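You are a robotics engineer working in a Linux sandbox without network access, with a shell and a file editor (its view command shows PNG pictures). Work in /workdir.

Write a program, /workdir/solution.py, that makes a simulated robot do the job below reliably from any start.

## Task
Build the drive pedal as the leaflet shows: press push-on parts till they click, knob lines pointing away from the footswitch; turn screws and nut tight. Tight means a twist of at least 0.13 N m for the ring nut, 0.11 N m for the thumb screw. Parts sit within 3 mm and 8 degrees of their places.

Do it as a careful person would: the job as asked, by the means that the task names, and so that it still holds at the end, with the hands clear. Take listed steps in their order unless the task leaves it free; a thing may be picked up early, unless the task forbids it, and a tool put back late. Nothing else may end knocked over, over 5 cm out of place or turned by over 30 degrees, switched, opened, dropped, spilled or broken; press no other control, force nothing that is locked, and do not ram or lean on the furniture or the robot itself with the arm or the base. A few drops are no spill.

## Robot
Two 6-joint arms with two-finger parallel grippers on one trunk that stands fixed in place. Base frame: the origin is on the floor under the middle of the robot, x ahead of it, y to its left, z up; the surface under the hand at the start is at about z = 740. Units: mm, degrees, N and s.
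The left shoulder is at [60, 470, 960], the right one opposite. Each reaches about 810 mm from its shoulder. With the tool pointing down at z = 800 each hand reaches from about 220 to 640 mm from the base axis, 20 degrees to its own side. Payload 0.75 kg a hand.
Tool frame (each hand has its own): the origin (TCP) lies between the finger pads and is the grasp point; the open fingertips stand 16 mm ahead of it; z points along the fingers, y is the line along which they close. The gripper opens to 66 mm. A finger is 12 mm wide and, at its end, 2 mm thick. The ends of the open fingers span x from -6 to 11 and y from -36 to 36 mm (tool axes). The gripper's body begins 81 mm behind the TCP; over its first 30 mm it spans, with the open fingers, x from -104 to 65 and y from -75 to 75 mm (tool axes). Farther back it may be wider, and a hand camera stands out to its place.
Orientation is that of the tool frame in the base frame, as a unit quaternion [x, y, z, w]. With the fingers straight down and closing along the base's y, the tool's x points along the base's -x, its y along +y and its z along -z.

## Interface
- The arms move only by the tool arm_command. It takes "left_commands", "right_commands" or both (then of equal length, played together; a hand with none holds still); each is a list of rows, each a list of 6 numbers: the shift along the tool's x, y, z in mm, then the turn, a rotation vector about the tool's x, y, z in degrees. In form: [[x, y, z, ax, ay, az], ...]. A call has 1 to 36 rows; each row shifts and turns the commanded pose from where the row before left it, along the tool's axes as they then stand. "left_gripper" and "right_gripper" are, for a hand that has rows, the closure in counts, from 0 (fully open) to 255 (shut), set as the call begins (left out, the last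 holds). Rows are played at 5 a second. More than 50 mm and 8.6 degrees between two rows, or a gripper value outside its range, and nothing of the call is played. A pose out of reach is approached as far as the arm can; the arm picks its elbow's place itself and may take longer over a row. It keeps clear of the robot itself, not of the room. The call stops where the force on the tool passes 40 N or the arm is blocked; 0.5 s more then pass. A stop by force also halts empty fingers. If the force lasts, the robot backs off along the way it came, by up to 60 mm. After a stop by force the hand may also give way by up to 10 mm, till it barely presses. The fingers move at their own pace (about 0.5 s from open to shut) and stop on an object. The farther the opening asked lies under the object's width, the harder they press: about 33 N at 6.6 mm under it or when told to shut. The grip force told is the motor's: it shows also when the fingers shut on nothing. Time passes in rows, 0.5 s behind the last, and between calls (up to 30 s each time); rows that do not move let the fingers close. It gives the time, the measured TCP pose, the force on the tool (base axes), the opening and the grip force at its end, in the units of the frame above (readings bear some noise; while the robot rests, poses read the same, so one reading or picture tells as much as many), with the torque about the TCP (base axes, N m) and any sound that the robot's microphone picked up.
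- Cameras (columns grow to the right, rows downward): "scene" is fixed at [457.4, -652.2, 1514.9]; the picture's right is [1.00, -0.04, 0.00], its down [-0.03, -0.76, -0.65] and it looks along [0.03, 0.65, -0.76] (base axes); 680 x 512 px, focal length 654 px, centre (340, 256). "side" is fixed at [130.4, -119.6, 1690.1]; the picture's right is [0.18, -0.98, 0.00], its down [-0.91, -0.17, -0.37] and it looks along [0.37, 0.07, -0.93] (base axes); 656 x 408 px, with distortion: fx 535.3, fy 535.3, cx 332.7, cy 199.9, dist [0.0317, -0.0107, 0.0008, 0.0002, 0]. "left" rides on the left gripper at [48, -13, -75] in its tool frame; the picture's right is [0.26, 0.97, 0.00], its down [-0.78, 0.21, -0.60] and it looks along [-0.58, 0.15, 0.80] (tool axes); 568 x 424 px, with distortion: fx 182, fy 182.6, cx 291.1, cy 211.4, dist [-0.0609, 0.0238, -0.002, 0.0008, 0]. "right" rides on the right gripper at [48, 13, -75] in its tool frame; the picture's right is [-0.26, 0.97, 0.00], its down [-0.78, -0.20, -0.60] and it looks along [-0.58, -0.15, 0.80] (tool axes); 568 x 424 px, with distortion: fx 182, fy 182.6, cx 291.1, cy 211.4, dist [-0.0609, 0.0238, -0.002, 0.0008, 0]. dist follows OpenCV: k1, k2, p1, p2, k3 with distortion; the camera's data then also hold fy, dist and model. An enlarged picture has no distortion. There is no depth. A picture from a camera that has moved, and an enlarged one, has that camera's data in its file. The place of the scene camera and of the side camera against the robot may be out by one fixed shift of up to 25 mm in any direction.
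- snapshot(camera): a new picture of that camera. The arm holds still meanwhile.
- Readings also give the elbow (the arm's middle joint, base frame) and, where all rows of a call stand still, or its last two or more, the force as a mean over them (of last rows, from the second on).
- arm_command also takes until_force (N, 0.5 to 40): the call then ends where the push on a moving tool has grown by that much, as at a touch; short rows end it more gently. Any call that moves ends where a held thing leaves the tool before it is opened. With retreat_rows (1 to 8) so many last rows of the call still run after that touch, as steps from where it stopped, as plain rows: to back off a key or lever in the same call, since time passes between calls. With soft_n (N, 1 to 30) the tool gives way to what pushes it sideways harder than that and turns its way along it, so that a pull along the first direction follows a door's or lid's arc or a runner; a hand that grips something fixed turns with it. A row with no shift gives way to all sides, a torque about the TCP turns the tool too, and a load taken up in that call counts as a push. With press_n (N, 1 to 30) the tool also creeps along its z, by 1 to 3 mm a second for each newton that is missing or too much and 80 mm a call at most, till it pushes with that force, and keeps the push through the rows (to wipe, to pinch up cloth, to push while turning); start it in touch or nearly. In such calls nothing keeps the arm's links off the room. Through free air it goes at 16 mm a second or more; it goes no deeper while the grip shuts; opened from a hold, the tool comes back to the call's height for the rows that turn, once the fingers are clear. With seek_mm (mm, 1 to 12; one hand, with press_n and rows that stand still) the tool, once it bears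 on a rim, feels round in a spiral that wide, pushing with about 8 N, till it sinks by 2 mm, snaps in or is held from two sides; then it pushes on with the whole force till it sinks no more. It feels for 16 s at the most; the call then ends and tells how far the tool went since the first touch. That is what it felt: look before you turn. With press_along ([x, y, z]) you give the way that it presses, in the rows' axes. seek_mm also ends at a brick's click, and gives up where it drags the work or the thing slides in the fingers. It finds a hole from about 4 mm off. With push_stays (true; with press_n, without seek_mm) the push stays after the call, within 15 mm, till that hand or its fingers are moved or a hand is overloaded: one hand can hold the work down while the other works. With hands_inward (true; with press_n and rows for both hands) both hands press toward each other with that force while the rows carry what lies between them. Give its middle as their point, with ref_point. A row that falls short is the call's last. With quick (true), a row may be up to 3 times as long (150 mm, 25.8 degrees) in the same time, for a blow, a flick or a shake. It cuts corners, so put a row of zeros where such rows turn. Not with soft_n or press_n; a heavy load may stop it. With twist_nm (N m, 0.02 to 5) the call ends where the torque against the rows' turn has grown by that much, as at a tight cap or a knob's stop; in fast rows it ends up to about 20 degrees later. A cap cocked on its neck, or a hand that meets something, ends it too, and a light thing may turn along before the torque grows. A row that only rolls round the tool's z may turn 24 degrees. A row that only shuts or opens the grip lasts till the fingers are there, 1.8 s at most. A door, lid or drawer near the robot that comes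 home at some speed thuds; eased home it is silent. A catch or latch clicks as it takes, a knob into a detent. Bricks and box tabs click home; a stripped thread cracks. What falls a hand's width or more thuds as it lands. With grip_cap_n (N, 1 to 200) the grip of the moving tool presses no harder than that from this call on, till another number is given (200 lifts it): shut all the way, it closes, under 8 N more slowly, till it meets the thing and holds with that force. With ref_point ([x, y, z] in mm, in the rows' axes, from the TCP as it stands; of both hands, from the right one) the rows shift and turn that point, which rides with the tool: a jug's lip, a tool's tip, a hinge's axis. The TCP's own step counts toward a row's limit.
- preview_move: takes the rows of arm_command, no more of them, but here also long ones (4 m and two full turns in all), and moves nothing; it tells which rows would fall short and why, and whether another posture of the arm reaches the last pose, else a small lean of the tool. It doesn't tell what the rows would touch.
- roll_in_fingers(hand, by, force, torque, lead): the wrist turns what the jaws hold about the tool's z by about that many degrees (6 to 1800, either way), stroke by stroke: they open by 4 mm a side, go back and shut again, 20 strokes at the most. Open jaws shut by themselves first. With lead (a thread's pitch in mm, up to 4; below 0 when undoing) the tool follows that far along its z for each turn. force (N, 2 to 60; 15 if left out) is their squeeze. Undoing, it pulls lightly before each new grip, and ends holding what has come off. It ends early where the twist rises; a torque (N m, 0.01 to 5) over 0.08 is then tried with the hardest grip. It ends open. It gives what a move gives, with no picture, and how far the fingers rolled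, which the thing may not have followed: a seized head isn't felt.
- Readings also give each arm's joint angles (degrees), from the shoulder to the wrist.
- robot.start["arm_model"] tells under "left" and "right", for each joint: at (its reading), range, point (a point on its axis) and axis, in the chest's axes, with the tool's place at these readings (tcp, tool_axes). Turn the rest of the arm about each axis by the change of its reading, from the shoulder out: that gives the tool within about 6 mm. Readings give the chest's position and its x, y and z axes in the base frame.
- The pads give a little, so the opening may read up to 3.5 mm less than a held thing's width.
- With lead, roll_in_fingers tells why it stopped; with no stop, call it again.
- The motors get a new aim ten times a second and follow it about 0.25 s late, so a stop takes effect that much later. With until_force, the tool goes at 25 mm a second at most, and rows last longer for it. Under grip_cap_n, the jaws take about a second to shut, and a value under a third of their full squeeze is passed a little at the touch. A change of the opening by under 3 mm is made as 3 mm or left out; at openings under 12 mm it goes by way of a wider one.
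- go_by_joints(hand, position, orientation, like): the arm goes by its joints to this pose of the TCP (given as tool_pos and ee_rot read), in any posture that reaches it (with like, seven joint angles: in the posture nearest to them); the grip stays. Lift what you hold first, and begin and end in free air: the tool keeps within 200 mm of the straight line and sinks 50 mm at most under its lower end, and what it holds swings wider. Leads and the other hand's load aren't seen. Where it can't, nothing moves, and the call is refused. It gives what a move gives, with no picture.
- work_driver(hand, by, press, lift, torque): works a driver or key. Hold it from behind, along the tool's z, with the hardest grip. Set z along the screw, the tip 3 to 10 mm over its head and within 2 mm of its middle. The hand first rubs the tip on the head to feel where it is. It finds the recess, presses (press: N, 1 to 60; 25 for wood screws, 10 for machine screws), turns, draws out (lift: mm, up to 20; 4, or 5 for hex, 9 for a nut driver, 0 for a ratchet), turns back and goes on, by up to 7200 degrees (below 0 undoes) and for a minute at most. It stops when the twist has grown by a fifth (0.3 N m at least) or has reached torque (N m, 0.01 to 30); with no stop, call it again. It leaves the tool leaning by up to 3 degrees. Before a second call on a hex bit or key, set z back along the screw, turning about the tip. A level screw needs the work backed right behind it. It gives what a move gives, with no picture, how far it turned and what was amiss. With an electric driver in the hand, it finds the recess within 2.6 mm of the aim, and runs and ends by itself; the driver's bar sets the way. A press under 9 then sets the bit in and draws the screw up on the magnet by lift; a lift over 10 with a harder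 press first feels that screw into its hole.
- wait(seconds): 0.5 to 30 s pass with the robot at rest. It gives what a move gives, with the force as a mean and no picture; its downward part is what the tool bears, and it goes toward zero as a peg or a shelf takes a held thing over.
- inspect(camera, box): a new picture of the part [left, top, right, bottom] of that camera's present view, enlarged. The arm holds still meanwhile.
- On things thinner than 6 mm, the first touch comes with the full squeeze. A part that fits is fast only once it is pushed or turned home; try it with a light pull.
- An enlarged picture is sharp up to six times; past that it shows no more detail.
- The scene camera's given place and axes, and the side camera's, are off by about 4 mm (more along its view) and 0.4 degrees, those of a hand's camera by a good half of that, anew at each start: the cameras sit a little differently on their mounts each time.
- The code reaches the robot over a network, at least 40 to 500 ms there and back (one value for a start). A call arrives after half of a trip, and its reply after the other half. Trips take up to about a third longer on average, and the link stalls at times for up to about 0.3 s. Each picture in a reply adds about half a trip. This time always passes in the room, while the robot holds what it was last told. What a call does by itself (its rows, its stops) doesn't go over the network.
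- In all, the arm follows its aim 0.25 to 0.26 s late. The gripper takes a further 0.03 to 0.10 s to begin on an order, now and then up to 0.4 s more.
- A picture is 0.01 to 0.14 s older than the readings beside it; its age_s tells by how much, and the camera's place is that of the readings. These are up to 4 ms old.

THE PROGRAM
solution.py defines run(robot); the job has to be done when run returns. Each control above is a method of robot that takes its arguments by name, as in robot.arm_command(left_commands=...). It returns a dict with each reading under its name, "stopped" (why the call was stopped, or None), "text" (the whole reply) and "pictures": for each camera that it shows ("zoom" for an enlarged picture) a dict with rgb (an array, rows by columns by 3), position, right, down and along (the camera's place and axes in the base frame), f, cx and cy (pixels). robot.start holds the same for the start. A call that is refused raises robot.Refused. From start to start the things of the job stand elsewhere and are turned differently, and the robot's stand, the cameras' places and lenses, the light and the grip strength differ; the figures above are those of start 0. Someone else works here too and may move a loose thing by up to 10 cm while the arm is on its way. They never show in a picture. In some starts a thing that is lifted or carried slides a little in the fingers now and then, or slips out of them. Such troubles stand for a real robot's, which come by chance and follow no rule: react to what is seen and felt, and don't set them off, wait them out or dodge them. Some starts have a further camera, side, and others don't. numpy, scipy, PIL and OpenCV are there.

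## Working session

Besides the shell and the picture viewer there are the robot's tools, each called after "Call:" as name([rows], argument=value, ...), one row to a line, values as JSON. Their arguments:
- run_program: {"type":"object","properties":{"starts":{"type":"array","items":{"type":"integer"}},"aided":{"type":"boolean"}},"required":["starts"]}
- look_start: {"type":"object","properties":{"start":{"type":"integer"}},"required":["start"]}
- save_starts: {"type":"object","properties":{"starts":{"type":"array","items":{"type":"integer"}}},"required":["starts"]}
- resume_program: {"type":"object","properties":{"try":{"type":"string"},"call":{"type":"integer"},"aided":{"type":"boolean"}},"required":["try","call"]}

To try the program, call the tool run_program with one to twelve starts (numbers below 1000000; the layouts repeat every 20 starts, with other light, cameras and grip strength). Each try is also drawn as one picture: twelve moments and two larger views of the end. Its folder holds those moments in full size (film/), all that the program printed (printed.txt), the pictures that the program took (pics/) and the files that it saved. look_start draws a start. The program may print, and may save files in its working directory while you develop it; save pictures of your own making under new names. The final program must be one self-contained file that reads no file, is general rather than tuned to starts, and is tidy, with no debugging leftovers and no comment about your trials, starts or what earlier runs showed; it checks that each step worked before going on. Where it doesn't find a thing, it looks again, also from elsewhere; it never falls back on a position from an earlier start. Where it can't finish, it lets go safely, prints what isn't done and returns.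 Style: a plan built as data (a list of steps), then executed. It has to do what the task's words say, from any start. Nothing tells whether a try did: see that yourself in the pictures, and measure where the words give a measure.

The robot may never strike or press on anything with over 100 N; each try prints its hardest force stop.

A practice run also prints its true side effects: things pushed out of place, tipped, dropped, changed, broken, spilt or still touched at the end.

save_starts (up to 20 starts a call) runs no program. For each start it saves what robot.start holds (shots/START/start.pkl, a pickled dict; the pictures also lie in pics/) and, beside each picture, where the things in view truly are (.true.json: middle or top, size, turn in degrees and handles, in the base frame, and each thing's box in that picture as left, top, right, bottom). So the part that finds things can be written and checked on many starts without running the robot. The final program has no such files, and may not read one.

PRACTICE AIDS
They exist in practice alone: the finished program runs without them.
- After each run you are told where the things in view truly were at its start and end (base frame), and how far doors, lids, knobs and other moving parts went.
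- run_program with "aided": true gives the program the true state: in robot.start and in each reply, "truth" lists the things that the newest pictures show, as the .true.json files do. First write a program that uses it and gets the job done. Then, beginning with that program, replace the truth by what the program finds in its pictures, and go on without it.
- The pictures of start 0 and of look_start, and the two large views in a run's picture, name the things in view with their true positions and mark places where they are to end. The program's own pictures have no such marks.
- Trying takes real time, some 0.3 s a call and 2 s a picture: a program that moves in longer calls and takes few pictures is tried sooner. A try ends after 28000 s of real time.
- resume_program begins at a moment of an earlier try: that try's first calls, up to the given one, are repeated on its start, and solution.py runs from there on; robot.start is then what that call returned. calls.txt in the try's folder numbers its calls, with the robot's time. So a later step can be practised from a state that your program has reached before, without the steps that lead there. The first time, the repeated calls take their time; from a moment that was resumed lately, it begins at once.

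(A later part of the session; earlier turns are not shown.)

```bash
cd /workdir && ls -la . dev tools && wc -l dev/*.py
```

```text
.:
total 44
drwxr-xr-x  9 agent agent 4096 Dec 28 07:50 .
drwxr-xr-x 22 root  root  4096 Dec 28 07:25 ..
drwxr-xr-x  3 agent agent 4096 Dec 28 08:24 dev
drwxr-xr-x  2 agent agent 4096 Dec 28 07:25 pics
drwxr-xr-x 24 agent agent 4096 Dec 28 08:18 runs
drwxr-xr-x 22 agent agent 4096 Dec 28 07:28 shots
-rw-r--r--  1 agent agent 1253 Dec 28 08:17 solution.py
drwxr-xr-x  3 agent agent 4096 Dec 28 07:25 start0
drwxr-xr-x  2 agent agent 4096 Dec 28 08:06 tools
drwxr-xr-x  2 agent agent 4096 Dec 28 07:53 view

dev:
total 64
drwxr-xr-x 3 agent agent 4096 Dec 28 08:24 .
drwxr-xr-x 9 agent agent 4096 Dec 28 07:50 ..
drwxr-xr-x 2 agent agent 4096 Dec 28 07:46 __pycache__
-rw-r--r-- 1 agent agent 1861 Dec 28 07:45 arm0.py
-rw-r--r-- 1 agent agent  523 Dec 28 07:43 dv.py
-rw-r--r-- 1 agent agent 2820 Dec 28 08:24 geom.py
-rw-r--r-- 1 agent agent 2359 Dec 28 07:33 kin.py
-rw-r--r-- 1 agent agent 4296 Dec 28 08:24 models.py
-rw-r--r-- 1 agent agent 8007 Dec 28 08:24 shape.py
-rw-r--r-- 1 agent agent 9961 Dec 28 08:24 vis.py
-rw-r--r-- 1 agent agent 4320 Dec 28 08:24 world.py

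tools:
total 60
drwxr-xr-x 2 agent agent 4096 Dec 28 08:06 .
drwxr-xr-x 9 agent agent 4096 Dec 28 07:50 ..
-rw-r--r-- 1 agent agent 1954 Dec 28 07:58 bundle.py
-rw-r--r-- 1 agent agent 1731 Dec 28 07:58 fing.py
-rw-r--r-- 1 agent agent 1303 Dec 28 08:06 fric.py
-rw-r--r-- 1 agent agent 3951 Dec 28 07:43 geofit.py
-rw-r--r-- 1 agent agent 2968 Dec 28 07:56 handfit.py
-rw-r--r-- 1 agent agent 2465 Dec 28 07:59 kinfit.py
-rw-r--r-- 1 agent agent  376 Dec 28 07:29 m2.py
-rw-r--r-- 1 agent agent  683 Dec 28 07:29 montage.py
-rw-r--r-- 1 agent agent  872 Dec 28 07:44 ortho.py
-rw-r--r-- 1 agent agent 1166 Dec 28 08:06 plot.py
-rw-r--r-- 1 agent agent  820 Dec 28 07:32 sheet.py
-rw-r--r-- 1 agent agent 3454 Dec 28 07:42 tri.py
-rw-r--r-- 1 agent agent  644 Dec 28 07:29 truths.py
   36 dev/arm0.py
   11 dev/dv.py
  108 dev/geom.py
   49 dev/kin.py
  125 dev/models.py
  153 dev/shape.py
  190 dev/vis.py
   97 dev/world.py
  769 total
```

```bash
cd /workdir && cat dev/geom.py dev/shape.py
```

```text
import functools
import itertools
import math

import cv2
import numpy as np
from scipy.spatial import ConvexHull
from scipy.spatial.transform import Rotation

# ---------------------------------------------------------------- geometry (mm, degrees)

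DEG = np.pi / 180
EX, EY, EZ = np.eye(3)


def turn(vector):
    return cv2.Rodrigues(np.asarray(vector, float) * DEG)[0]


def turn_vector(rotation):
    return Rotation.from_matrix(rotation).as_rotvec() / DEG


def rx(angle):
    c, s = math.cos(angle * DEG), math.sin(angle * DEG)
    return np.array([[1, 0, 0], [0, c, -s], [0, s, c]])


def ry(angle):
    c, s = math.cos(angle * DEG), math.sin(angle * DEG)
    return np.array([[c, 0, s], [0, 1, 0], [-s, 0, c]])


def rz(angle):
    c, s = math.cos(angle * DEG), math.sin(angle * DEG)
    return np.array([[c, -s, 0], [s, c, 0], [0, 0, 1]])


def frame(position=(0, 0, 0), rotation=None):
    pose = np.eye(4)
    pose[:3, 3] = position
    if rotation is not None:
        pose[:3, :3] = rotation
    return pose


def inverse(pose):
    return frame(-pose[:3, :3].T @ pose[:3, 3], pose[:3, :3].T)


def apply(pose, points):
    return np.asarray(points, float) @ pose[:3, :3].T + pose[:3, 3]


def shifted(pose, shift):
    return frame(pose[:3, 3] + shift, pose[:3, :3])


def nudged(pose, step, pivot=None):
    """The pose after a shift and a turn about the pivot (or its own origin), both in the outer axes."""
    pivot, rotation = pose[:3, 3] if pivot is None else pivot, turn(step[3:])
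    return frame(pivot + step[:3] + rotation @ (pose[:3, 3] - pivot), rotation @ pose[:3, :3])


def difference(pose, other):
    return np.r_[pose[:3, 3] - other[:3, 3], turn_vector(pose[:3, :3] @ other[:3, :3].T)]


def norm(vector):
    return float(np.linalg.norm(vector))


def unit(vector):
    return np.asarray(vector, float) / (np.linalg.norm(vector, axis=-1, keepdims=True) + 1e-12)


def wrap(angle, period=360):
    return (angle + period / 2) % period - period / 2


def heading(vector):
    return np.arctan2(vector[1], vector[0]) / DEG


def along(angle):
    return np.array([np.cos(angle * DEG), np.sin(angle * DEG), 0])


def angle_between(a, b):
    return np.arccos(np.clip(unit(a) @ unit(b), -1, 1)) / DEG


def aligning(a, b):
    """The shortest rotation that takes direction a to direction b."""
    axis = np.cross(a, b)
    if norm(axis) < 1e-9:
        axis = np.cross(a, [0.3, 0.5, 0.8])
    return turn(unit(axis) * angle_between(a, b))


def sphere(count):
    """Directions spread evenly over the sphere."""
    z, angle = 1 - (2 * np.arange(count) + 1) / count, np.arange(count) * 2.39996323
    return np.c_[np.sqrt(1 - z * z) * np.cos(angle), np.sqrt(1 - z * z) * np.sin(angle), z]


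def grid(*axes):
    return np.stack(np.meshgrid(*axes, indexing='ij'), -1).reshape(-1, len(axes))
from geom import *  # DEV


# ---------------------------------------------------------------- shapes

VIEWPOINTS = sphere(400)


class Shape:
    """A rigid thing as the edges that a camera sees of it and the solids that it is made of."""

    def __init__(self, spacing=2.0):
        self.spacing = spacing
        self.points, self.tangents = np.zeros((0, 3)), np.zeros((0, 3))
        self.mantles = np.zeros((0, 5))
        self.rods, self.blocks, self.hulls = np.zeros((0, 5)), np.zeros((0, 6)), []
        self.low, self.high = np.full(3, np.inf), np.full(3, -np.inf)
        self.sketches = {}
        self.tags, self.mtags, self.tag = [], [], ''  # DEV

    @property
    def middle(self):
        return (self.low + self.high) / 2

    @property
    def reach(self):
        return norm(self.high - self.low) / 2

    def include(self, corners):
        self.low, self.high = np.min([self.low, *corners], 0), np.max([self.high, *corners], 0)
        return self

    def edge(self, points, tangents):
        self.points = np.vstack([self.points, points])
        self.tangents = np.vstack([self.tangents, np.broadcast_to(tangents, points.shape)])
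        self.tags += [self.tag] * len(points)  # DEV
        return self

    def line(self, a, b):
        a, b = np.array(a, float), np.array(b, float)
        self.tag = f'line {a.round(1).tolist()} {b.round(1).tolist()}'  # DEV
        count = max(2, int(norm(b - a) / self.spacing))
        return self.edge(a + np.outer((np.arange(count) + 0.5) / count, b - a), unit(b - a))

    def circle(self, x, y, z, radius):
        self.tag = f'circle {x},{y},{z},{radius}'  # DEV
        angles = np.linspace(0, 2 * np.pi, int(np.clip(radius * 9 / self.spacing, 14, 64)), endpoint=False)
        c, s = np.cos(angles), np.sin(angles)
        return self.edge(np.c_[x + radius * c, y + radius * s, z + 0 * c], np.c_[-s, c, 0 * c])

    def core(self, x, y, radius, low, high):
        """An upright cylinder that shows no edges."""
        self.rods = np.vstack([self.rods, [x, y, radius, low, high]])
        return self.include([(x - radius, y - radius, low), (x + radius, y + radius, high)])

    def rod(self, x, y, radius, low, high, bevel=0.0, foot=True, top=True):
        """An upright cylinder with a bevelled top."""
        count = max(2, int((high - low - bevel) / (0.7 * self.spacing)))
        levels = low + (np.arange(count) + 0.5) / count * (high - low - bevel)
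        self.mantles = np.vstack([self.mantles] + [[x, y, z, radius, side] for z in levels for side in (1, -1)])
        self.mtags += [f'mantle {x},{y},{low}-{high},{radius}'] * (2 * count)  # DEV
        self.core(x, y, radius, low, high - bevel)
        if foot:
            self.circle(x, y, low, radius)
        if top:
            self.circle(x, y, high - bevel, radius)
        if top and bevel:
            self.circle(x, y, high, radius - bevel).core(x, y, radius - bevel, low, high)
        return self

    def box(self, x0, x1, y0, y1, low, high):
        """A box that shows no edges."""
        self.blocks = np.vstack([self.blocks, [x0, y0, low, x1, y1, high]])
        return self.include([(x0, y0, low), (x1, y1, high)])

    def block(self, x0, x1, y0, y1, low, high, corner=0.0, foot=True):
        """A box whose upright edges are rounded."""
        for z in (low, high) if foot else (high,):
            for y in (y0, y1) if x1 - x0 > 3 else ():
                self.line((x0 + corner, y, z), (x1 - corner, y, z))
            for x in (x0, x1) if y1 - y0 > 3 else ():
                self.line((x, y0 + corner, z), (x, y1 - corner, z))
        return self.box(x0, x1, y0, y1, low, high)

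    def hull(self, corners):
        """A convex solid that shows no edges."""
        self.hulls.append(np.unique(ConvexHull(corners).equations.round(6), axis=0))
        return self.include(corners)

    def outline(self, eye):
        """The edge points that the eye sees, the cylinders' sides among them, and their directions."""
        towards = eye[:2] - self.mantles[:, :2]
        distance = np.linalg.norm(towards, axis=1) + 1e-9
        radius, side = self.mantles[:, 3], self.mantles[:, 4]
        angle = np.arctan2(towards[:, 1], towards[:, 0]) + side * np.arccos(np.minimum(radius / distance, 1))
        sides = self.mantles[:, :3] + np.c_[radius * np.cos(angle), radius * np.sin(angle), 0 * angle]
        points = np.vstack([self.points, sides])
        tangents = np.vstack([self.tangents, np.tile(EZ, (len(sides), 1))])
        across = np.linalg.norm(np.cross(tangents, unit(eye - points)), axis=1)
        seen = ~self.hides(points, eye) & (across > (np.arange(len(points)) * 0.618034) % 1)
        self.seen = np.flatnonzero(seen)  # DEV
        return points[seen], tangents[seen]

    def sketch(self, viewpoint, count=72):
        """A fixed number of outline points and directions, as seen from one of the standard viewpoints."""
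        if viewpoint not in self.sketches:
            points, tangents = self.outline(self.middle + 250 * VIEWPOINTS[viewpoint])
            chosen = np.linspace(0, len(points) - 1, count).astype(int)
            self.sketches[viewpoint] = np.stack([points[chosen], tangents[chosen]])
        return self.sketches[viewpoint]

    def hides(self, points, eye, grow=-0.15):
        """Which of the points lie behind one of the solids."""
        ray = eye - points
        ray = np.where(np.abs(ray) < 1e-9, 1e-9, ray)
        hidden = np.zeros(len(points), bool)
        a, b = (self.low - grow - points) / ray, (self.high + grow - points) / ray
        near = np.maximum(np.minimum(a, b).max(1), 0) < np.minimum(np.maximum(a, b).min(1), 1)
        points, ray = points[near], ray[near]
        if len(self.blocks) and len(points):
            a = (self.blocks[None, :, :3] - grow - points[:, None]) / ray[:, None]
            b = (self.blocks[None, :, 3:] + grow - points[:, None]) / ray[:, None]
            enter, leave = np.minimum(a, b).max(2), np.maximum(a, b).min(2)
            hidden[near] |= (np.maximum(enter, 0) < np.minimum(leave, 1)).any(1)
        if len(self.rods) and len(points):
            x, y = points[:, :1] - self.rods[:, 0], points[:, 1:2] - self.rods[:, 1]
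            flat = (ray[:, :2] ** 2).sum(1, keepdims=True)
            middle = -(x * ray[:, :1] + y * ray[:, 1:2]) / flat
            half = np.sqrt(np.maximum(middle ** 2 - (x * x + y * y - (self.rods[:, 2] + grow) ** 2) / flat, 0))
            a = (self.rods[:, 3] - grow - points[:, 2:]) / ray[:, 2:]
            b = (self.rods[:, 4] + grow - points[:, 2:]) / ray[:, 2:]
            enter = np.maximum(np.maximum(middle - half, np.minimum(a, b)), 0)
            hidden[near] |= (enter < np.minimum(np.minimum(middle + half, np.maximum(a, b)), 1)).any(1)
        for planes in self.hulls if len(points) else ():
            slope = ray @ planes[:, :3].T + 1e-9
            cut = (grow - planes[:, 3] - points @ planes[:, :3].T) / slope
            hidden[near] |= np.where(slope < 0, cut, 0).max(1).clip(0) < np.where(slope > 0, cut, 1).min(1).clip(None, 1)
        return hidden

    def clearance(self, points, limit):
        """How far the nearest of the points is from the solids, up to the limit."""
        points = points[((points > self.low - limit) & (points < self.high + limit)).all(1)]
        nearest = limit
        if len(points) and len(self.blocks):
            gaps = np.maximum(self.blocks[:, :3] - points[:, None], points[:, None] - self.blocks[:, 3:])
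            nearest = min(nearest, gaps.max(2).min())
        if len(points) and len(self.rods):
            aside = np.hypot(points[:, :1] - self.rods[:, 0], points[:, 1:2] - self.rods[:, 1]) - self.rods[:, 2]
            above = np.maximum(self.rods[:, 3] - points[:, 2:], points[:, 2:] - self.rods[:, 4])
            nearest = min(nearest, np.maximum(aside, above).min())
        for planes in self.hulls if len(points) else ():
            nearest = min(nearest, (points @ planes[:, :3].T + planes[:, 3]).max(1).min())
        return nearest
```

```bash
cd /workdir && cat dev/models.py dev/vis.py dev/world.py
```

```text
from shape import *  # DEV


# ---------------------------------------------------------------- the kit and the hands

RACK_HOLES = [(85, -70 - 38 * i) for i in range(6)]
SCREW_HOLES = [(15, -203), (15, -249)]
PEGS = [(15, -90), (15, -145)]
POTS = [(26, 0), (47, -14.5), (47, 14.5)]


def mat_shape():
    s = Shape(3.0).block(-115, 115, -280, 280, -9, -0.4, 10)
    for sign in (-1, 1):
        s.block(sign * 106 - 5, sign * 106 + 5, -15, 15, 0, 4.5, 1, foot=False)
        for side in (-1, 1):
            s.block(sign * 70 - 10, sign * 70 + 10, side * 37 - 5, side * 37 + 5, 0, 5.6, 1, foot=False)
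    s.block(72, 98, -275, -55, 0, 12, 2).block(2, 28, -264, -188, 0, 13.9, 2)
    for x, y in RACK_HOLES:
        s.circle(x, y, 12.1, 2.6)
    for x, y in SCREW_HOLES:
        s.circle(x, y, 14, 2.85)
    for x, y in PEGS:
        s.core(x, y, 8, 0, 8).core(x, y, 5.5, 0, 12)
    return s


def plate_shape():
    s = Shape().block(-100, 100, -31, 31, 0, 6.8, 5, foot=False)
    for x in (-90, 90):
        s.circle(x, 0, 6.85, 2.8)
    for x, y in [(-37, -19), (-37, 19), (2, -9), (2, 9), (68, -19), (68, 19), (72, 0)]:
        s.rod(x, y, 3.45, 7.2, 13, 0.5)
    for x, y in [(-37, 19), (72, 0)]:
        s.rod(x, y, 1.75, 13, 21, 0.7, foot=False)
    for x in (-77.3, -48.7):
        s.block(x - 0.75, x + 0.75, -16, 16, 7.1, 11.5)
    return s.block(-74, -52, -26.5, -25.05, 7.1, 20).block(-74, -52, 25.05, 26.5, 7.1, 12.8)


def board_shape():
    s = Shape().block(-61, 61, -25, 25, 0, 2, 2, foot=False)
    for x in (-26, -1):
        for y in (-18, 0, 18):
            s.rod(x, y, 5.52, 2.3, 6.9).circle(x, y, 7.1, 2.5)
    s.circle(57, 0, 2, 2.13).circle(-52, 19, 2, 2.13)
    s.rod(-49, 0, 9, 2.4, 25, 0.6).rod(-49, 0, 5.9, 25.1, 37.5, 0.5).rod(-49, 0, 4.4, 37.5, 48.8, 0.9, foot=False)
    for x, y in POTS:
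        s.rod(x, y, 6.9, 2.4, 15.8, 0.5).rod(x, y, 2.96, 15.8, 40.8, 0.95, foot=False)
    return s


def shell_shape():
    s = Shape().block(-80.8, 80.8, -29, 29, 0, 33.8, 4)
    for sign in (-1, 1):
        s.block(sign * 90 - 9, sign * 90 + 9, -15, 15, 0, 2.5, 2, foot=False).circle(sign * 90, 0, 2.6, 3.25)
    s.circle(-34, 0, 33.9, 6.37).circle(-11, 0, 33.9, 4.2)
    for x, y in POTS:
        s.circle(x + 15, y, 33.9, 3.6)
    return s


def battery_shape():
    s = Shape(1.2).block(-13, 13, -22, 24, 0, 17, 1)
    for x in (-13, 13):
        s.line((x, -10, 0), (x, -10, 17))
        for y in (-22, 24):
            s.line((x, y, 1), (x, y, 16))
    for z in (0, 17):
        s.line((-13, -10, z), (13, -10, z))
    return s.box(-10, 10, -24, -22, 5, 12)


def transistor_shape():
    return Shape(0.7).rod(0, 0, 4.9, 0, 0.9).rod(0, 0, 4.4, 0.9, 11, 0.9, foot=False).core(0, 0, 2, -5, 0)


def capacitor_shape():
    return Shape(0.7).rod(0, 0, 5, 1, 15, 1).circle(0, 0, 0, 4).core(0, 0, 4, 0, 1).core(0, 0, 2, -5, 0)


def lamp_shape():
    return Shape(0.7).rod(0, 0, 4, 0, 13).rod(0, 0, 3.6, 13, 23, 1.5, foot=False).core(0, 0, 2, -5, 0)


def screw_shape():
    return Shape(0.7).rod(0, 0, 7.9, 0, 12, 0.8).rod(0, 0, 2.4, -7, 0, top=False).core(0, 0, 1.5, -8, 0)


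def washer_shape():
    return Shape(1.0).rod(0, 0, 11, 0, 3).circle(0, 0, 3, 6.4)


def nut_shape():
    return Shape(1.0).rod(0, 0, 9.9, 0, 8, 0.5).circle(0, 0, 8, 6.2)


def knob_shape():
    return Shape(0.9).rod(0, 0, 8.9, 0, 17, 0.9).circle(0, 0, 0, 3.3)


def cap_shape():
    return Shape(1.0).rod(0, 0, 11, 0, 10).circle(0, 0, 0, 4.8).core(0, 0, 6, 10, 11.5)


def finger_section(depth):
    """The x and y bounds of a finger, so far behind its tip; y counts from the tip's inner edge."""
    return -4.7 - 0.28 * depth, 4.7 + 0.2 * depth, 0.105 * depth, 1.8 + 0.33 * depth


def finger_corners(depth, side):
    x0, x1, y0, y1 = finger_section(depth)
    return np.array([(x, side * y, -depth) for x, y in ((x0, y0), (x1, y0), (x1, y1), (x0, y1))])


def finger_shape(side):
    tip, knee = finger_corners(0, side), finger_corners(53, side)
    s = Shape(1.0).hull(np.vstack([tip, knee])).line(tip[0], tip[1])
    for k in range(3):
        s.line(tip[k], finger_corners(40, side)[k])
    return s.hull(np.vstack([knee, grid((-27, 25), (5.6 * side, 27 * side), (-62, -97))]))


def palm_shape():
    return Shape().box(-108, 62, -75, 75, -130, -97).box(-108, 62, -60, 60, -215, -130)
from models import *  # DEV


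# ---------------------------------------------------------------- pictures

def camera_pose(picture):
    u, _, v = np.linalg.svd(np.array([picture['right'], picture['down'], picture['along']], float).T)
    return frame(picture['position'], u @ v)


class View:
    """An undistorted picture and the camera that took it."""

    def __init__(self, picture, camera):
        self.rgb, self.camera, self.pose = picture['rgb'], camera, camera.pose
        self.height, self.width = self.rgb.shape[:2]
        self.focal = np.array([picture['f'], picture.get('fy', picture['f'])], float)
        self.centre = np.array([picture['cx'], picture['cy']], float) - 0.5
        self.cache = {}

    @property
    def eye(self):
        return self.pose[:3, 3]

    def project(self, points):
        local = (points - self.eye) @ self.pose[:3, :3]
        return local[..., :2] / np.maximum(local[..., 2:], 1e-3) * self.focal + self.centre

    def scale(self, point):
        """Pixels for each millimetre at that point."""
        return self.focal[0] / max((point - self.eye) @ self.pose[:3, 2], 10.0)

    def rays(self, pixels):
        flat = (np.asarray(pixels, float) - self.centre) / self.focal
        return np.concatenate([flat, np.ones_like(flat[..., :1])], -1) @ self.pose[:3, :3].T

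    def on_level(self, pixels, z):
        rays = self.rays(pixels)
        return self.eye + rays * (z - self.eye[2]) / np.minimum(rays[..., 2:], -1e-3)

    def inside(self, pixels, margin=4):
        return ((pixels > margin) & (pixels < np.array([self.width, self.height]) - 1 - margin)).all(-1)

    def normals(self, points, tangents):
        """The pixels of edge points, and the edges' normals in the picture."""
        pixels = self.project(points)
        run = unit(self.project(points + 0.1 * tangents) - pixels)
        return pixels, np.stack([-run[..., 1], run[..., 0]], -1)

    def slopes(self, points, normals, pivot):
        """How each point moves along its normal when it is shifted, or turned about the pivot."""
        local = (points - self.eye) @ self.pose[:3, :3]
        scaled = normals * self.focal / local[:, 2:]
        shift = np.c_[scaled, -(scaled * local[:, :2]).sum(1) / local[:, 2]] @ self.pose[:3, :3].T
        return np.c_[shift, np.cross(points - pivot, shift) * DEG]

    def smooth(self, blur):
        if blur not in self.cache:
            self.cache[blur] = cv2.GaussianBlur(np.sqrt(self.rgb.astype(np.float32) + 6) * 16, (0, 0), blur)
        return self.cache[blur]

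    def sample(self, pixels, blur):
        pixels = pixels.astype(np.float32)
        return cv2.remap(self.smooth(blur), pixels[..., 0], pixels[..., 1], cv2.INTER_LINEAR,
                         borderMode=cv2.BORDER_REPLICATE)

    def lookup(self, pixels):
        """The places of pixels in the flattened picture."""
        u = np.clip(pixels[..., 0] + 0.5, 0, self.width - 1).astype(np.int32)
        return u + self.width * np.clip(pixels[..., 1] + 0.5, 0, self.height - 1).astype(np.int32)

    def ridges(self):
        """The picture's sharp edges as thin lines, and the direction of their normals."""
        if 'ridges' not in self.cache:
            image = self.smooth(1.0)
            gx, gy = cv2.Sobel(image, -1, 1, 0), cv2.Sobel(image, -1, 0, 1)
            xx, yy, xy = [cv2.transform(a, np.ones((1, 3))) for a in (gx * gx, gy * gy, gx * gy)]
            angle, size = 0.5 * np.arctan2(2 * xy, xx - yy), np.sqrt(xx + yy)
            floor = max(16.0, 2.6 * float(np.median(size)))
            thin = cv2.Canny((size * np.cos(angle)).astype(np.int16), (size * np.sin(angle)).astype(np.int16),
                             floor, 2 * floor, L2gradient=True) > 0
            self.cache['ridges'] = thin & (size > 0.9 * cv2.GaussianBlur(size, (0, 0), 3) + 0.25 * floor), angle / DEG
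        return self.cache['ridges']

    def edge_scores(self, pixels, normals, spread):
        """How well each of these outline points lies on an edge of its direction (0 to 1)."""
        if 'distances' not in self.cache:
            thin, angle = self.ridges()
            maps = np.array([cv2.distanceTransform((~thin | (np.abs(wrap(angle - 22.5 * k, 180)) > 22)).astype(np.uint8),
                                                   cv2.DIST_L2, 3) for k in range(8)])
            maps = np.minimum(4 * maps, 254).astype(np.uint8)
            maps[:, [0, -1]] = maps[:, :, [0, -1]] = 255
            self.cache['distances'] = maps.ravel()
        table = np.r_[np.exp(-0.5 * (np.arange(255) / 4 / spread) ** 2), 0.2].astype(np.float32)
        kind = np.rint(np.arctan2(normals[..., 1], normals[..., 0]) / (22.5 * DEG)).astype(np.int32) % 8
        return table[self.cache['distances'][self.lookup(pixels) + kind * self.width * self.height]]

    def edges_near(self, pixels, normals, reach):
        """Along each normal, the places and strengths of the clearest edges."""
        stride = max(1.0, reach / 12)
        blur = 0.7 if stride < 1.3 else round(1.2 * stride) / 2
        count = int(reach / stride) + 2
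        steps = np.arange(-count, count + 1) * stride
        line = pixels[:, None] + steps[None, :, None] * normals[:, None]
        aside = np.c_[normals[:, 1], -normals[:, 0]][:, None] * 1.5 * stride
        rows = [self.sample(line + k * aside, blur) for k in (-1, 0, 1)]
        profile = sum(rows) / 3
        slope = np.linalg.norm(profile[:, 2:] - profile[:, :-2], axis=2)
        cross = np.linalg.norm(rows[2] - rows[0], axis=2)[:, 2:-2] / 1.5
        before, here, after = slope[:, :-2], slope[:, 1:-1], slope[:, 2:]
        peak = (here > before) & (here >= after) & (cross < 0.7 * here) & self.inside(line[:, 2:-2], 1)
        places = steps[2:-2] + stride * 0.5 * (before - after) / np.minimum(before - 2 * here + after, -1e-6)
        strength = np.where(peak, here, 0)
        best = np.argsort(-strength, axis=1)[:, :5]
        strength = np.take_along_axis(strength, best, 1)
        return np.take_along_axis(places, best, 1), strength ** 2 / (strength ** 2 + 10.0 ** 2)

    def open_to(self, points, veils):
        """Which of the points are in the picture and hidden by none of the veils (shape, pose, growth)."""
        keep = self.inside(self.project(points))
        for shape, back, grow in veils:
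            keep[keep] = ~shape.hides(apply(back, points[keep]), apply(back, self.eye), grow)
        return keep

    def outline(self, shape, pose, veils=(), most=700):
        """The shape's edge points that this view shows, and their directions, in the base frame."""
        points, tangents = shape.outline(apply(inverse(pose), self.eye))
        points = apply(pose, points)
        keep = np.flatnonzero(self.open_to(points, veils))
        if len(keep) > most:
            keep = keep[np.linspace(0, len(keep) - 1, most).astype(int)]
        self.keep = shape.seen[keep]  # DEV
        return points[keep], tangents[keep] @ pose[:3, :3].T


def match(offsets, places, strengths, sigma):
    """The likeliest edge for each point: its distance, its weight and how good a match it is."""
    gaps = places - offsets[:, None]
    likely = strengths * np.exp(-0.5 * (gaps / sigma) ** 2)
    best = likely.argmax(1)[:, None]
    top = np.take_along_axis(likely, best, 1)[:, 0]
    return np.take_along_axis(gaps, best, 1)[:, 0], top * top / (likely.sum(1) + 0.05) / (top + 0.05), top


def rough_step(view, points, tangents, pivot, cover):
    """The small motion, out of those that the covariance allows, that best lays the outline on edges."""
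    chosen = np.linspace(0, len(points) - 1, min(len(points), 160)).astype(int)
    points = points[chosen]
    pixels, normals = view.normals(points, tangents[chosen])
    values, vectors = np.linalg.eigh(cover)
    root = vectors * np.sqrt(values.clip(0))
    moves = np.stack([view.slopes(points, np.tile(axis, (len(points), 1)), pivot) @ root for axis in np.eye(2)], 1)
    doubt = math.sqrt((moves ** 2).sum((1, 2)).mean() / 2)
    if doubt < 1.5:
        return np.zeros(6), doubt
    random, moves = np.random.default_rng(0), moves.reshape(-1, 6).T.astype(np.float32)
    tries = 1.2 * random.normal(size=(int(np.clip(200 * doubt, 600, 5000)), 6))
    for spread in np.geomspace(max(doubt / 3, 2), 1.5, 5):
        moved = pixels.astype(np.float32) + (tries.astype(np.float32) @ moves).reshape(len(tries), -1, 2)
        scores = view.edge_scores(moved, normals, spread).mean(1) - 0.004 * (tries ** 2).sum(1)
        best = tries[np.argsort(-scores)[:24]]
        tries = np.vstack([best, np.repeat(best, 20, 0) + random.normal(size=(480, 6)) * min(0.8 * spread / doubt, 0.5)])
    return root @ best[0], doubt


def fit_outline(view, shape, pose, pivot, cover, veils, search=True):
    """Moves the shape onto the picture's edges: the motion, what is learnt of it, and the share that matched."""
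    step = np.zeros(6)
    points, tangents = view.outline(shape, pose, veils)
    if len(points) < 12:
        return None
    doubt = 6.0
    if search:
        step, doubt = rough_step(view, points, tangents, pivot, cover)
    for reach in (9, 5, 4) if doubt > 1.5 else (5, 4):
        start = step
        if step.any():
            points, tangents = view.outline(shape, nudged(pose, step, pivot), veils)
        if len(points) < 12:
            return None
        pixels, normals = view.normals(points, tangents)
        slopes = view.slopes(points, normals, pivot + step[:3])
        places, strengths = view.edges_near(pixels, normals, reach)
        for sigma in np.geomspace(reach / 2.5, max(reach / 5, 0.9), 4):
            offsets = slopes @ (step - start)
            gaps, weights, matched = match(offsets, places, strengths, sigma)
            weights = weights / 2
            learnt = slopes.T @ (slopes * weights[:, None])
            step = cover @ np.linalg.solve(np.eye(6) + learnt @ cover, slopes.T @ (weights * (gaps + slopes @ step)))
    return step, learnt, float(matched.mean()), len(points)
from vis import *  # DEV


# ---------------------------------------------------------------- what is known of the poses

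class Body:
    """A frame that rides on its parent. Its place there is six numbers of the world's estimate."""

    def __init__(self, world, name, parent, local, doubt, shape=None):
        self.world, self.name, self.shape = world, name, shape
        self.index = slice(len(world.cover), len(world.cover) + 6)
        world.cover = np.pad(world.cover, (0, 6))
        world.bodies.append(self)
        self.known = True
        self.attach(parent, local, doubt)

    def attach(self, parent, local, doubt):
        """Sets the place anew, with standard errors along and about the parent's axes."""
        self.parent, self.local = parent, np.array(local, float)
        self.world.cover[self.index] = self.world.cover[:, self.index] = 0
        self.loosen(doubt)

    def put(self, parent, pose, doubt):
        self.attach(parent, pose if parent is None else inverse(parent.pose) @ pose, doubt)

    def loosen(self, doubt):
        self.world.cover[self.index, self.index] += np.diag(np.square(np.repeat(doubt, 6 // len(doubt))))

    @property
    def pose(self):
        return self.local if self.parent is None else self.parent.pose @ self.local

    @property
    def middle(self):
        return apply(self.pose, self.shape.middle)

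    def slopes(self, pivot):
        """The body's shift at the pivot and its turn, for each number of the estimate."""
        if self.parent is None:
            slopes, axes = np.zeros((6, len(self.world.cover))), np.eye(3)
        else:
            slopes, axes = self.parent.slopes(pivot), self.parent.pose[:3, :3]
        swing = np.cross(axes.T, pivot - self.pose[:3, 3]).T * DEG
        slopes[:, self.index] = np.block([[axes, swing], [np.zeros((3, 3)), axes]])
        return slopes

    def correct(self, step):
        self.local = nudged(self.local, step)


class World:
    """All poses, the arms' errors and the cameras' mounts, as one Gaussian estimate."""

    def __init__(self):
        self.cover, self.bodies = np.zeros((0, 0)), []

    def solids(self, *but):
        return [body for body in self.bodies if body.shape is not None and body.known and body not in but]

    def veils(self, view, *but):
        """What may hide an edge in this view; the fingers with a margin, but not the camera's own mount."""
        return [(body.shape, inverse(body.pose), 0.6 if body.shape.hulls else -0.15) for body in self.solids(*but)
                if body.shape.clearance(apply(inverse(body.pose), view.eye[None]), 12.0) >= 12]

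    def doubt(self, body, other, pivot):
        """The covariance of one body's shift and turn against another."""
        slopes = body.slopes(pivot) - other.slopes(pivot)
        return slopes @ self.cover @ slopes.T

    def learn(self, slopes, cover, step, learnt):
        """Takes in that the motion with these slopes and this covariance was found to be the step."""
        gain = self.cover @ slopes.T
        change = gain @ np.linalg.solve(cover, step)
        self.cover = self.cover - gain @ learnt @ np.linalg.solve(np.eye(len(step)) + cover @ learnt, gain.T)
        self.cover = (self.cover + self.cover.T) / 2
        for body in self.bodies:
            body.correct(change[body.index])

    def fit(self, view, body, least=0.3):
        """Corrects the estimate by the body's edges in the view; returns how well they matched."""
        pose, veils = body.pose, self.veils(view, body)
        points = view.outline(body.shape, pose, veils)[0]
        if len(points) < 12:
            return 0.0
        pivot = points.mean(0)
        slopes = body.slopes(pivot) - view.camera.slopes(pivot)
        size = math.sqrt(((points - pivot) ** 2).sum(1).mean())
        cover = slopes @ self.cover @ slopes.T + np.diag(np.repeat([0.08, 0.03 + 4 / size], 3) ** 2)
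        found = fit_outline(view, body.shape, pose, pivot, cover, veils)
        if found is None:
            return 0.0
        step, learnt, matched, _ = found
        body.last = (step.round(1), round(matched, 2), found[3], round(float(step @ np.linalg.solve(cover, step)), 1))  # DEV
        if matched >= least:
            self.learn(slopes, cover, step, learnt)
            view.pose = view.camera.pose
        return matched
```

```bash
cd /workdir && cat dev/kin.py dev/arm0.py tools/fric.py tools/sheet.py; cat solution.py | head -80
```

```text
import numpy as np
from scipy.spatial.transform import Rotation as Rot
D=np.pi/180
def rx(a): c,s=np.cos(a*D),np.sin(a*D); return np.array([[1,0,0],[0,c,-s],[0,s,c]])
def ry(a): c,s=np.cos(a*D),np.sin(a*D); return np.array([[c,0,s],[0,1,0],[-s,0,c]])
def rz(a): c,s=np.cos(a*D),np.sin(a*D); return np.array([[c,-s,0],[s,c,0],[0,0,1]])
def T(R=None,p=(0,0,0)):
    M=np.eye(4); M[:3,3]=p
    if R is not None: M[:3,:3]=R
    return M
def inv(M): return T(M[:3,:3].T,-M[:3,:3].T@M[:3,3])
def rv(R): return Rot.from_matrix(R).as_rotvec()/D
def Rv(v): return Rot.from_rotvec(np.asarray(v,float)*D).as_matrix()
SH={'right':np.array([60,-470,960.]),'left':np.array([60,470,960.])}
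SG={'right':1,'left':-1}
R0=np.array([[0,0,1],[0,1,0],[-1,0,0.]])
LO=np.array([-175,-104,2,-175,-105,-175.]); HI=np.array([175,70,178,175,126,175.])
UP=np.array([59.55,0,300]); L2=300.; L3=199.7
def fk(h,q):
    s=SG[h]
    A=rz(s*q[0])@ry(q[1]); e=SH[h]+A@UP
    B=A@ry(q[2]-90); w=e+B[:,0]*L2
    C=B@rx(s*q[3])@ry(q[4])@rx(s*q[5])@R0
    return T(C,w+C[:,2]*L3)
def ik(h,M,flip=False):
    s=SG[h]; w=M[:3,3]-M[:3,2]*L3-SH[h]
    psi=np.arctan2(w[1],w[0])/D; r=np.hypot(w[0],w[1]); d=np.linalg.norm(w); L1=np.linalg.norm(UP)
    if d>L1+L2-1e-6: return None
    off=np.arctan2(UP[0],UP[2])/D
    a=np.arccos((L1*L1+d*d-L2*L2)/(2*L1*d))/D
    q2=np.arctan2(r,w[2])/D-a-off
    q3=180-np.arccos((L1*L1+L2*L2-d*d)/(2*L1*L2))/D+off
    W=(rz(psi)@ry(q2+q3-90)).T@M[:3,:3]@R0.T
    q5=np.arccos(np.clip(W[0,0],-1,1))/D; q4=np.arctan2(W[1,0],-W[2,0])/D; q6=np.arctan2(W[0,1],W[0,2])/D
    if flip: q5=-q5; q4=(q4+360)%360-180; q6=(q6+360)%360-180
    return np.array([s*psi,q2,q3,s*q4,q5,s*q6])
def tool(yaw,tilt,roll=0):
    """fingers lean by tilt towards the heading yaw"""
    return rz(yaw)@ry(90-tilt)@R0@rz(roll)
def q6(r,h):
    q=r[h+'_joint angles']; return np.array(q[:2]+q[3:])
def pose(r,h): return T(Rot.from_quat(r[h+'_ee_rot']).as_matrix(),r[h+'_tool_pos'])
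if __name__=='__main__':
    import pickle
    for s in range(0,20,3):
        d=pickle.load(open(f'/workdir/shots/{s}/start.pkl','rb'))
        for h in SH:
            a=d['arm_model'][h]; q=np.array(a['at'][:2]+a['at'][3:]); M=fk(h,q)
            print(s,h,np.round(M[:3,3]-a['tcp']-[0,0,960],2),np.round(M[:3,3]-d[h+'_tool_pos'],2),np.round(rv(M[:3,:3].T@np.array(a['tool_axes']).T),2),np.round(ik(h,M)-q,3))
from kin import *
class Bot:
    def __init__(s,robot):
        s.robot=robot; s.r=robot.start
        s.cmd={h:pose(s.r,h) for h in SH}
    def show(s,h,tag=''):
        r=s.r; M=pose(r,h); c=s.cmd[h]
        print(tag,r['clock'],'p',M[:3,3],'err',np.round(M[:3,3]-c[:3,3],1),np.round(rv(M[:3,:3]@c[:3,:3].T),1),'F',r[h+'_wrist_force'],'M',r[h+'_moment'],'gap',r[h+'_finger_gap'],r[h+'_finger_force'],r['stopped'])
    def rows(s,A,B,step=40,ang=8):
        n=int(np.ceil(max(np.linalg.norm(B[:3,3]-A[:3,3])/step,np.linalg.norm(rv(A[:3,:3].T@B[:3,:3]))/ang,1e-6)))
        w=rv(A[:3,:3].T@B[:3,:3]); out=[];P=A
        for i in range(1,n+1):
            N=T(A[:3,:3]@Rv(w*i/n),A[:3,3]+(B[:3,3]-A[:3,3])*i/n)
            d=inv(P)@N; out.append([float(x) for x in list(d[:3,3])+list(rv(d[:3,:3]))]); P=N
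        return out
    def move(s,h,B,step=40,ang=8,grip=None,hold=0,**kw):
        rows=s.rows(s.cmd[h],B,step,ang)+[[0]*6]*hold
        if grip is not None: kw[h+'_gripper']=grip
        for i in range(0,len(rows),36):
            s.r=s.robot.arm_command(**{h+'_commands':rows[i:i+36]},**kw)
            if s.r['stopped']: break
        s.cmd[h]=B.copy()
        return s.r
    def grip(s,h,g,n=4,**kw): return s.move(h,s.cmd[h],grip=g,hold=n-1,**kw)
    def zoom(s,cam,X,z=6):
        p=s.robot.start['pictures'][cam]; H,W=p['rgb'].shape[:2]
        d=np.array(X,float)-p['position']; zz=d@p['along']
        u,v=p['cx']+p['f']*(d@p['right'])/zz, p['cy']+p['f']*(d@p['down'])/zz
        return s.robot.inspect(camera=cam,box=[u-W/z/2,v-H/z/2,u+W/z/2,v+H/z/2])
    def hz(s,h,z=2,c=(291,200)):
        W,H=568,424
        return s.robot.inspect(camera=h,box=[c[0]-W/z/2,c[1]-H/z/2,c[0]+W/z/2,c[1]+H/z/2])
    def truth(s,cam='scene'):
        r=s.robot.snapshot(camera=cam); t=r['truth']
        t=t['things'] if isinstance(t,dict) else t
        return t
import sys; sys.path.insert(0,'/workdir/dev');sys.path.insert(0,'/workdir/tools')
from kin import *; from plot import plot; from sheet import sheet; import pickle
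np.set_printoptions(suppress=True,precision=2,linewidth=200)
def jac(h,q):
    M=fk(h,q); return np.array([np.r_[(N:=fk(h,q+e*.01))[:3,3]-M[:3,3],rv(N[:3,:3]@M[:3,:3].T)]/.01 for e in np.eye(6)]).T
def joints(r,h):
    q=q6(r,h); M=pose(r,h); F=fk(h,q); J=jac(h,q); d=np.r_[M[:3,3]-F[:3,3],rv(M[:3,:3]@F[:3,:3].T)]
    w=1/np.array([.06,.06,.06,.05,.05,.05]); A=J*w[:,None]
    return q+np.linalg.solve(A.T@A+np.eye(6)/.035**2,A.T@(d*w))
if __name__=='__main__':
  S=[]
  for st in (5,8):
    q0,log=pickle.load(open(f'/workdir/runs/011_start{st}/log.pkl','rb'))
    for h in SH:
        Q=np.array([joints(r,h)-q0[h] for t,p,r in log]); C=np.array([p[-1] for t,p,r in log]); tag=np.array([t for t,p,r in log]); S.append((Q,C,tag))
        for t in ('back','dither','dither1'):
            k=np.flatnonzero(tag==t); s=np.sign(C[k-1]); P=np.array([log[i+1][2][h+'_tool_pos'] for i in k])
            print(st,h,t,'mean',Q[k+1].mean(0),'std',Q[k+1].std(0),'creep',np.abs(Q[k+1]-Q[k]).mean(0),'pos',P.std(0))
  sheet([plot([(C[tag==f'j{j}',j],Q[tag==f'j{j}',j]) for Q,C,tag in S],f'j{j}',(600,400)) for j in range(6)],'/workdir/view/s.png',3)
import cv2,glob,numpy as np,sys
def sheet(fs,out,cols=3,w=None,label=True):
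    ims=[]
    for f in fs:
        i=cv2.imread(f) if isinstance(f,str) else f.copy()
        if w: i=cv2.resize(i,(w,int(i.shape[0]*w/i.shape[1])),interpolation=cv2.INTER_AREA if w<i.shape[1] else cv2.INTER_CUBIC)
        if label and isinstance(f,str): cv2.putText(i,f.split('/')[-1][:-4],(4,16),0,0.5,(0,255,255),1)
        ims.append(i)
    H=max(i.shape[0] for i in ims); W=max(i.shape[1] for i in ims)
    rows=(len(ims)+cols-1)//cols
    m=np.zeros((rows*H,cols*W,3),np.uint8)
    for k,i in enumerate(ims):
        m[k//cols*H:k//cols*H+i.shape[0],k%cols*W:k%cols*W+i.shape[1]]=i
    cv2.imwrite(out,m)
if __name__=='__main__':
    cols=int(sys.argv[1]); w=int(sys.argv[2])
    sheet(sys.argv[3:],'/workdir/view/s.png',cols,w or None)
import sys,pickle; sys.path.insert(0,'/workdir/dev')
from arm0 import *
def run(robot):
    b=Bot(robot); log=[]
    t=robot.start['truth']; t=t['things'] if isinstance(t,dict) else t
    def to(h,M):
        q=ik(h,M)
        if q is None or (q<LO).any() or (q>HI).any(): return False
        b.r=robot.go_by_joints(hand=h,position=[float(a) for a in M[:3,3]],orientation=[float(a) for a in Rot.from_matrix(M[:3,:3]).as_quat()],like=[float(a) for a in np.insert(q,2,0)]); robot.wait(seconds=.5); return True
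    to('left',T(tool(-20,0),(330,250,1000)))
    for th in t:
        X=np.array(th['centre'],float)
        if th['name'] in('pedal shell','circuit board'): continue
        h='right' if X[1]<50 else 'left'; d=X-SH[h]; yaw=np.arctan2(d[1],d[0])/D
        for roll in (0,70):
            for tilt in (10,25,40):
                R=tool(yaw,tilt,roll); 
                if to(h,T(R,X-R[:,2]*75+[0,0,10])): break
            else: continue
            p=robot.snapshot(camera=h)['pictures'][h]; d=X-p['position']; z=d@p['along']; u=p['cx']+p['f']*(d@p['right'])/z; v=p['cy']+p['f']*(d@p['down'])/z
            r=b.hz(h,6 if 'batt' not in th['name'] else 4,(u,v)); log.append((th,h,r))
    print(r.keys())
    pickle.dump(log,open('log.pkl','wb'))
```

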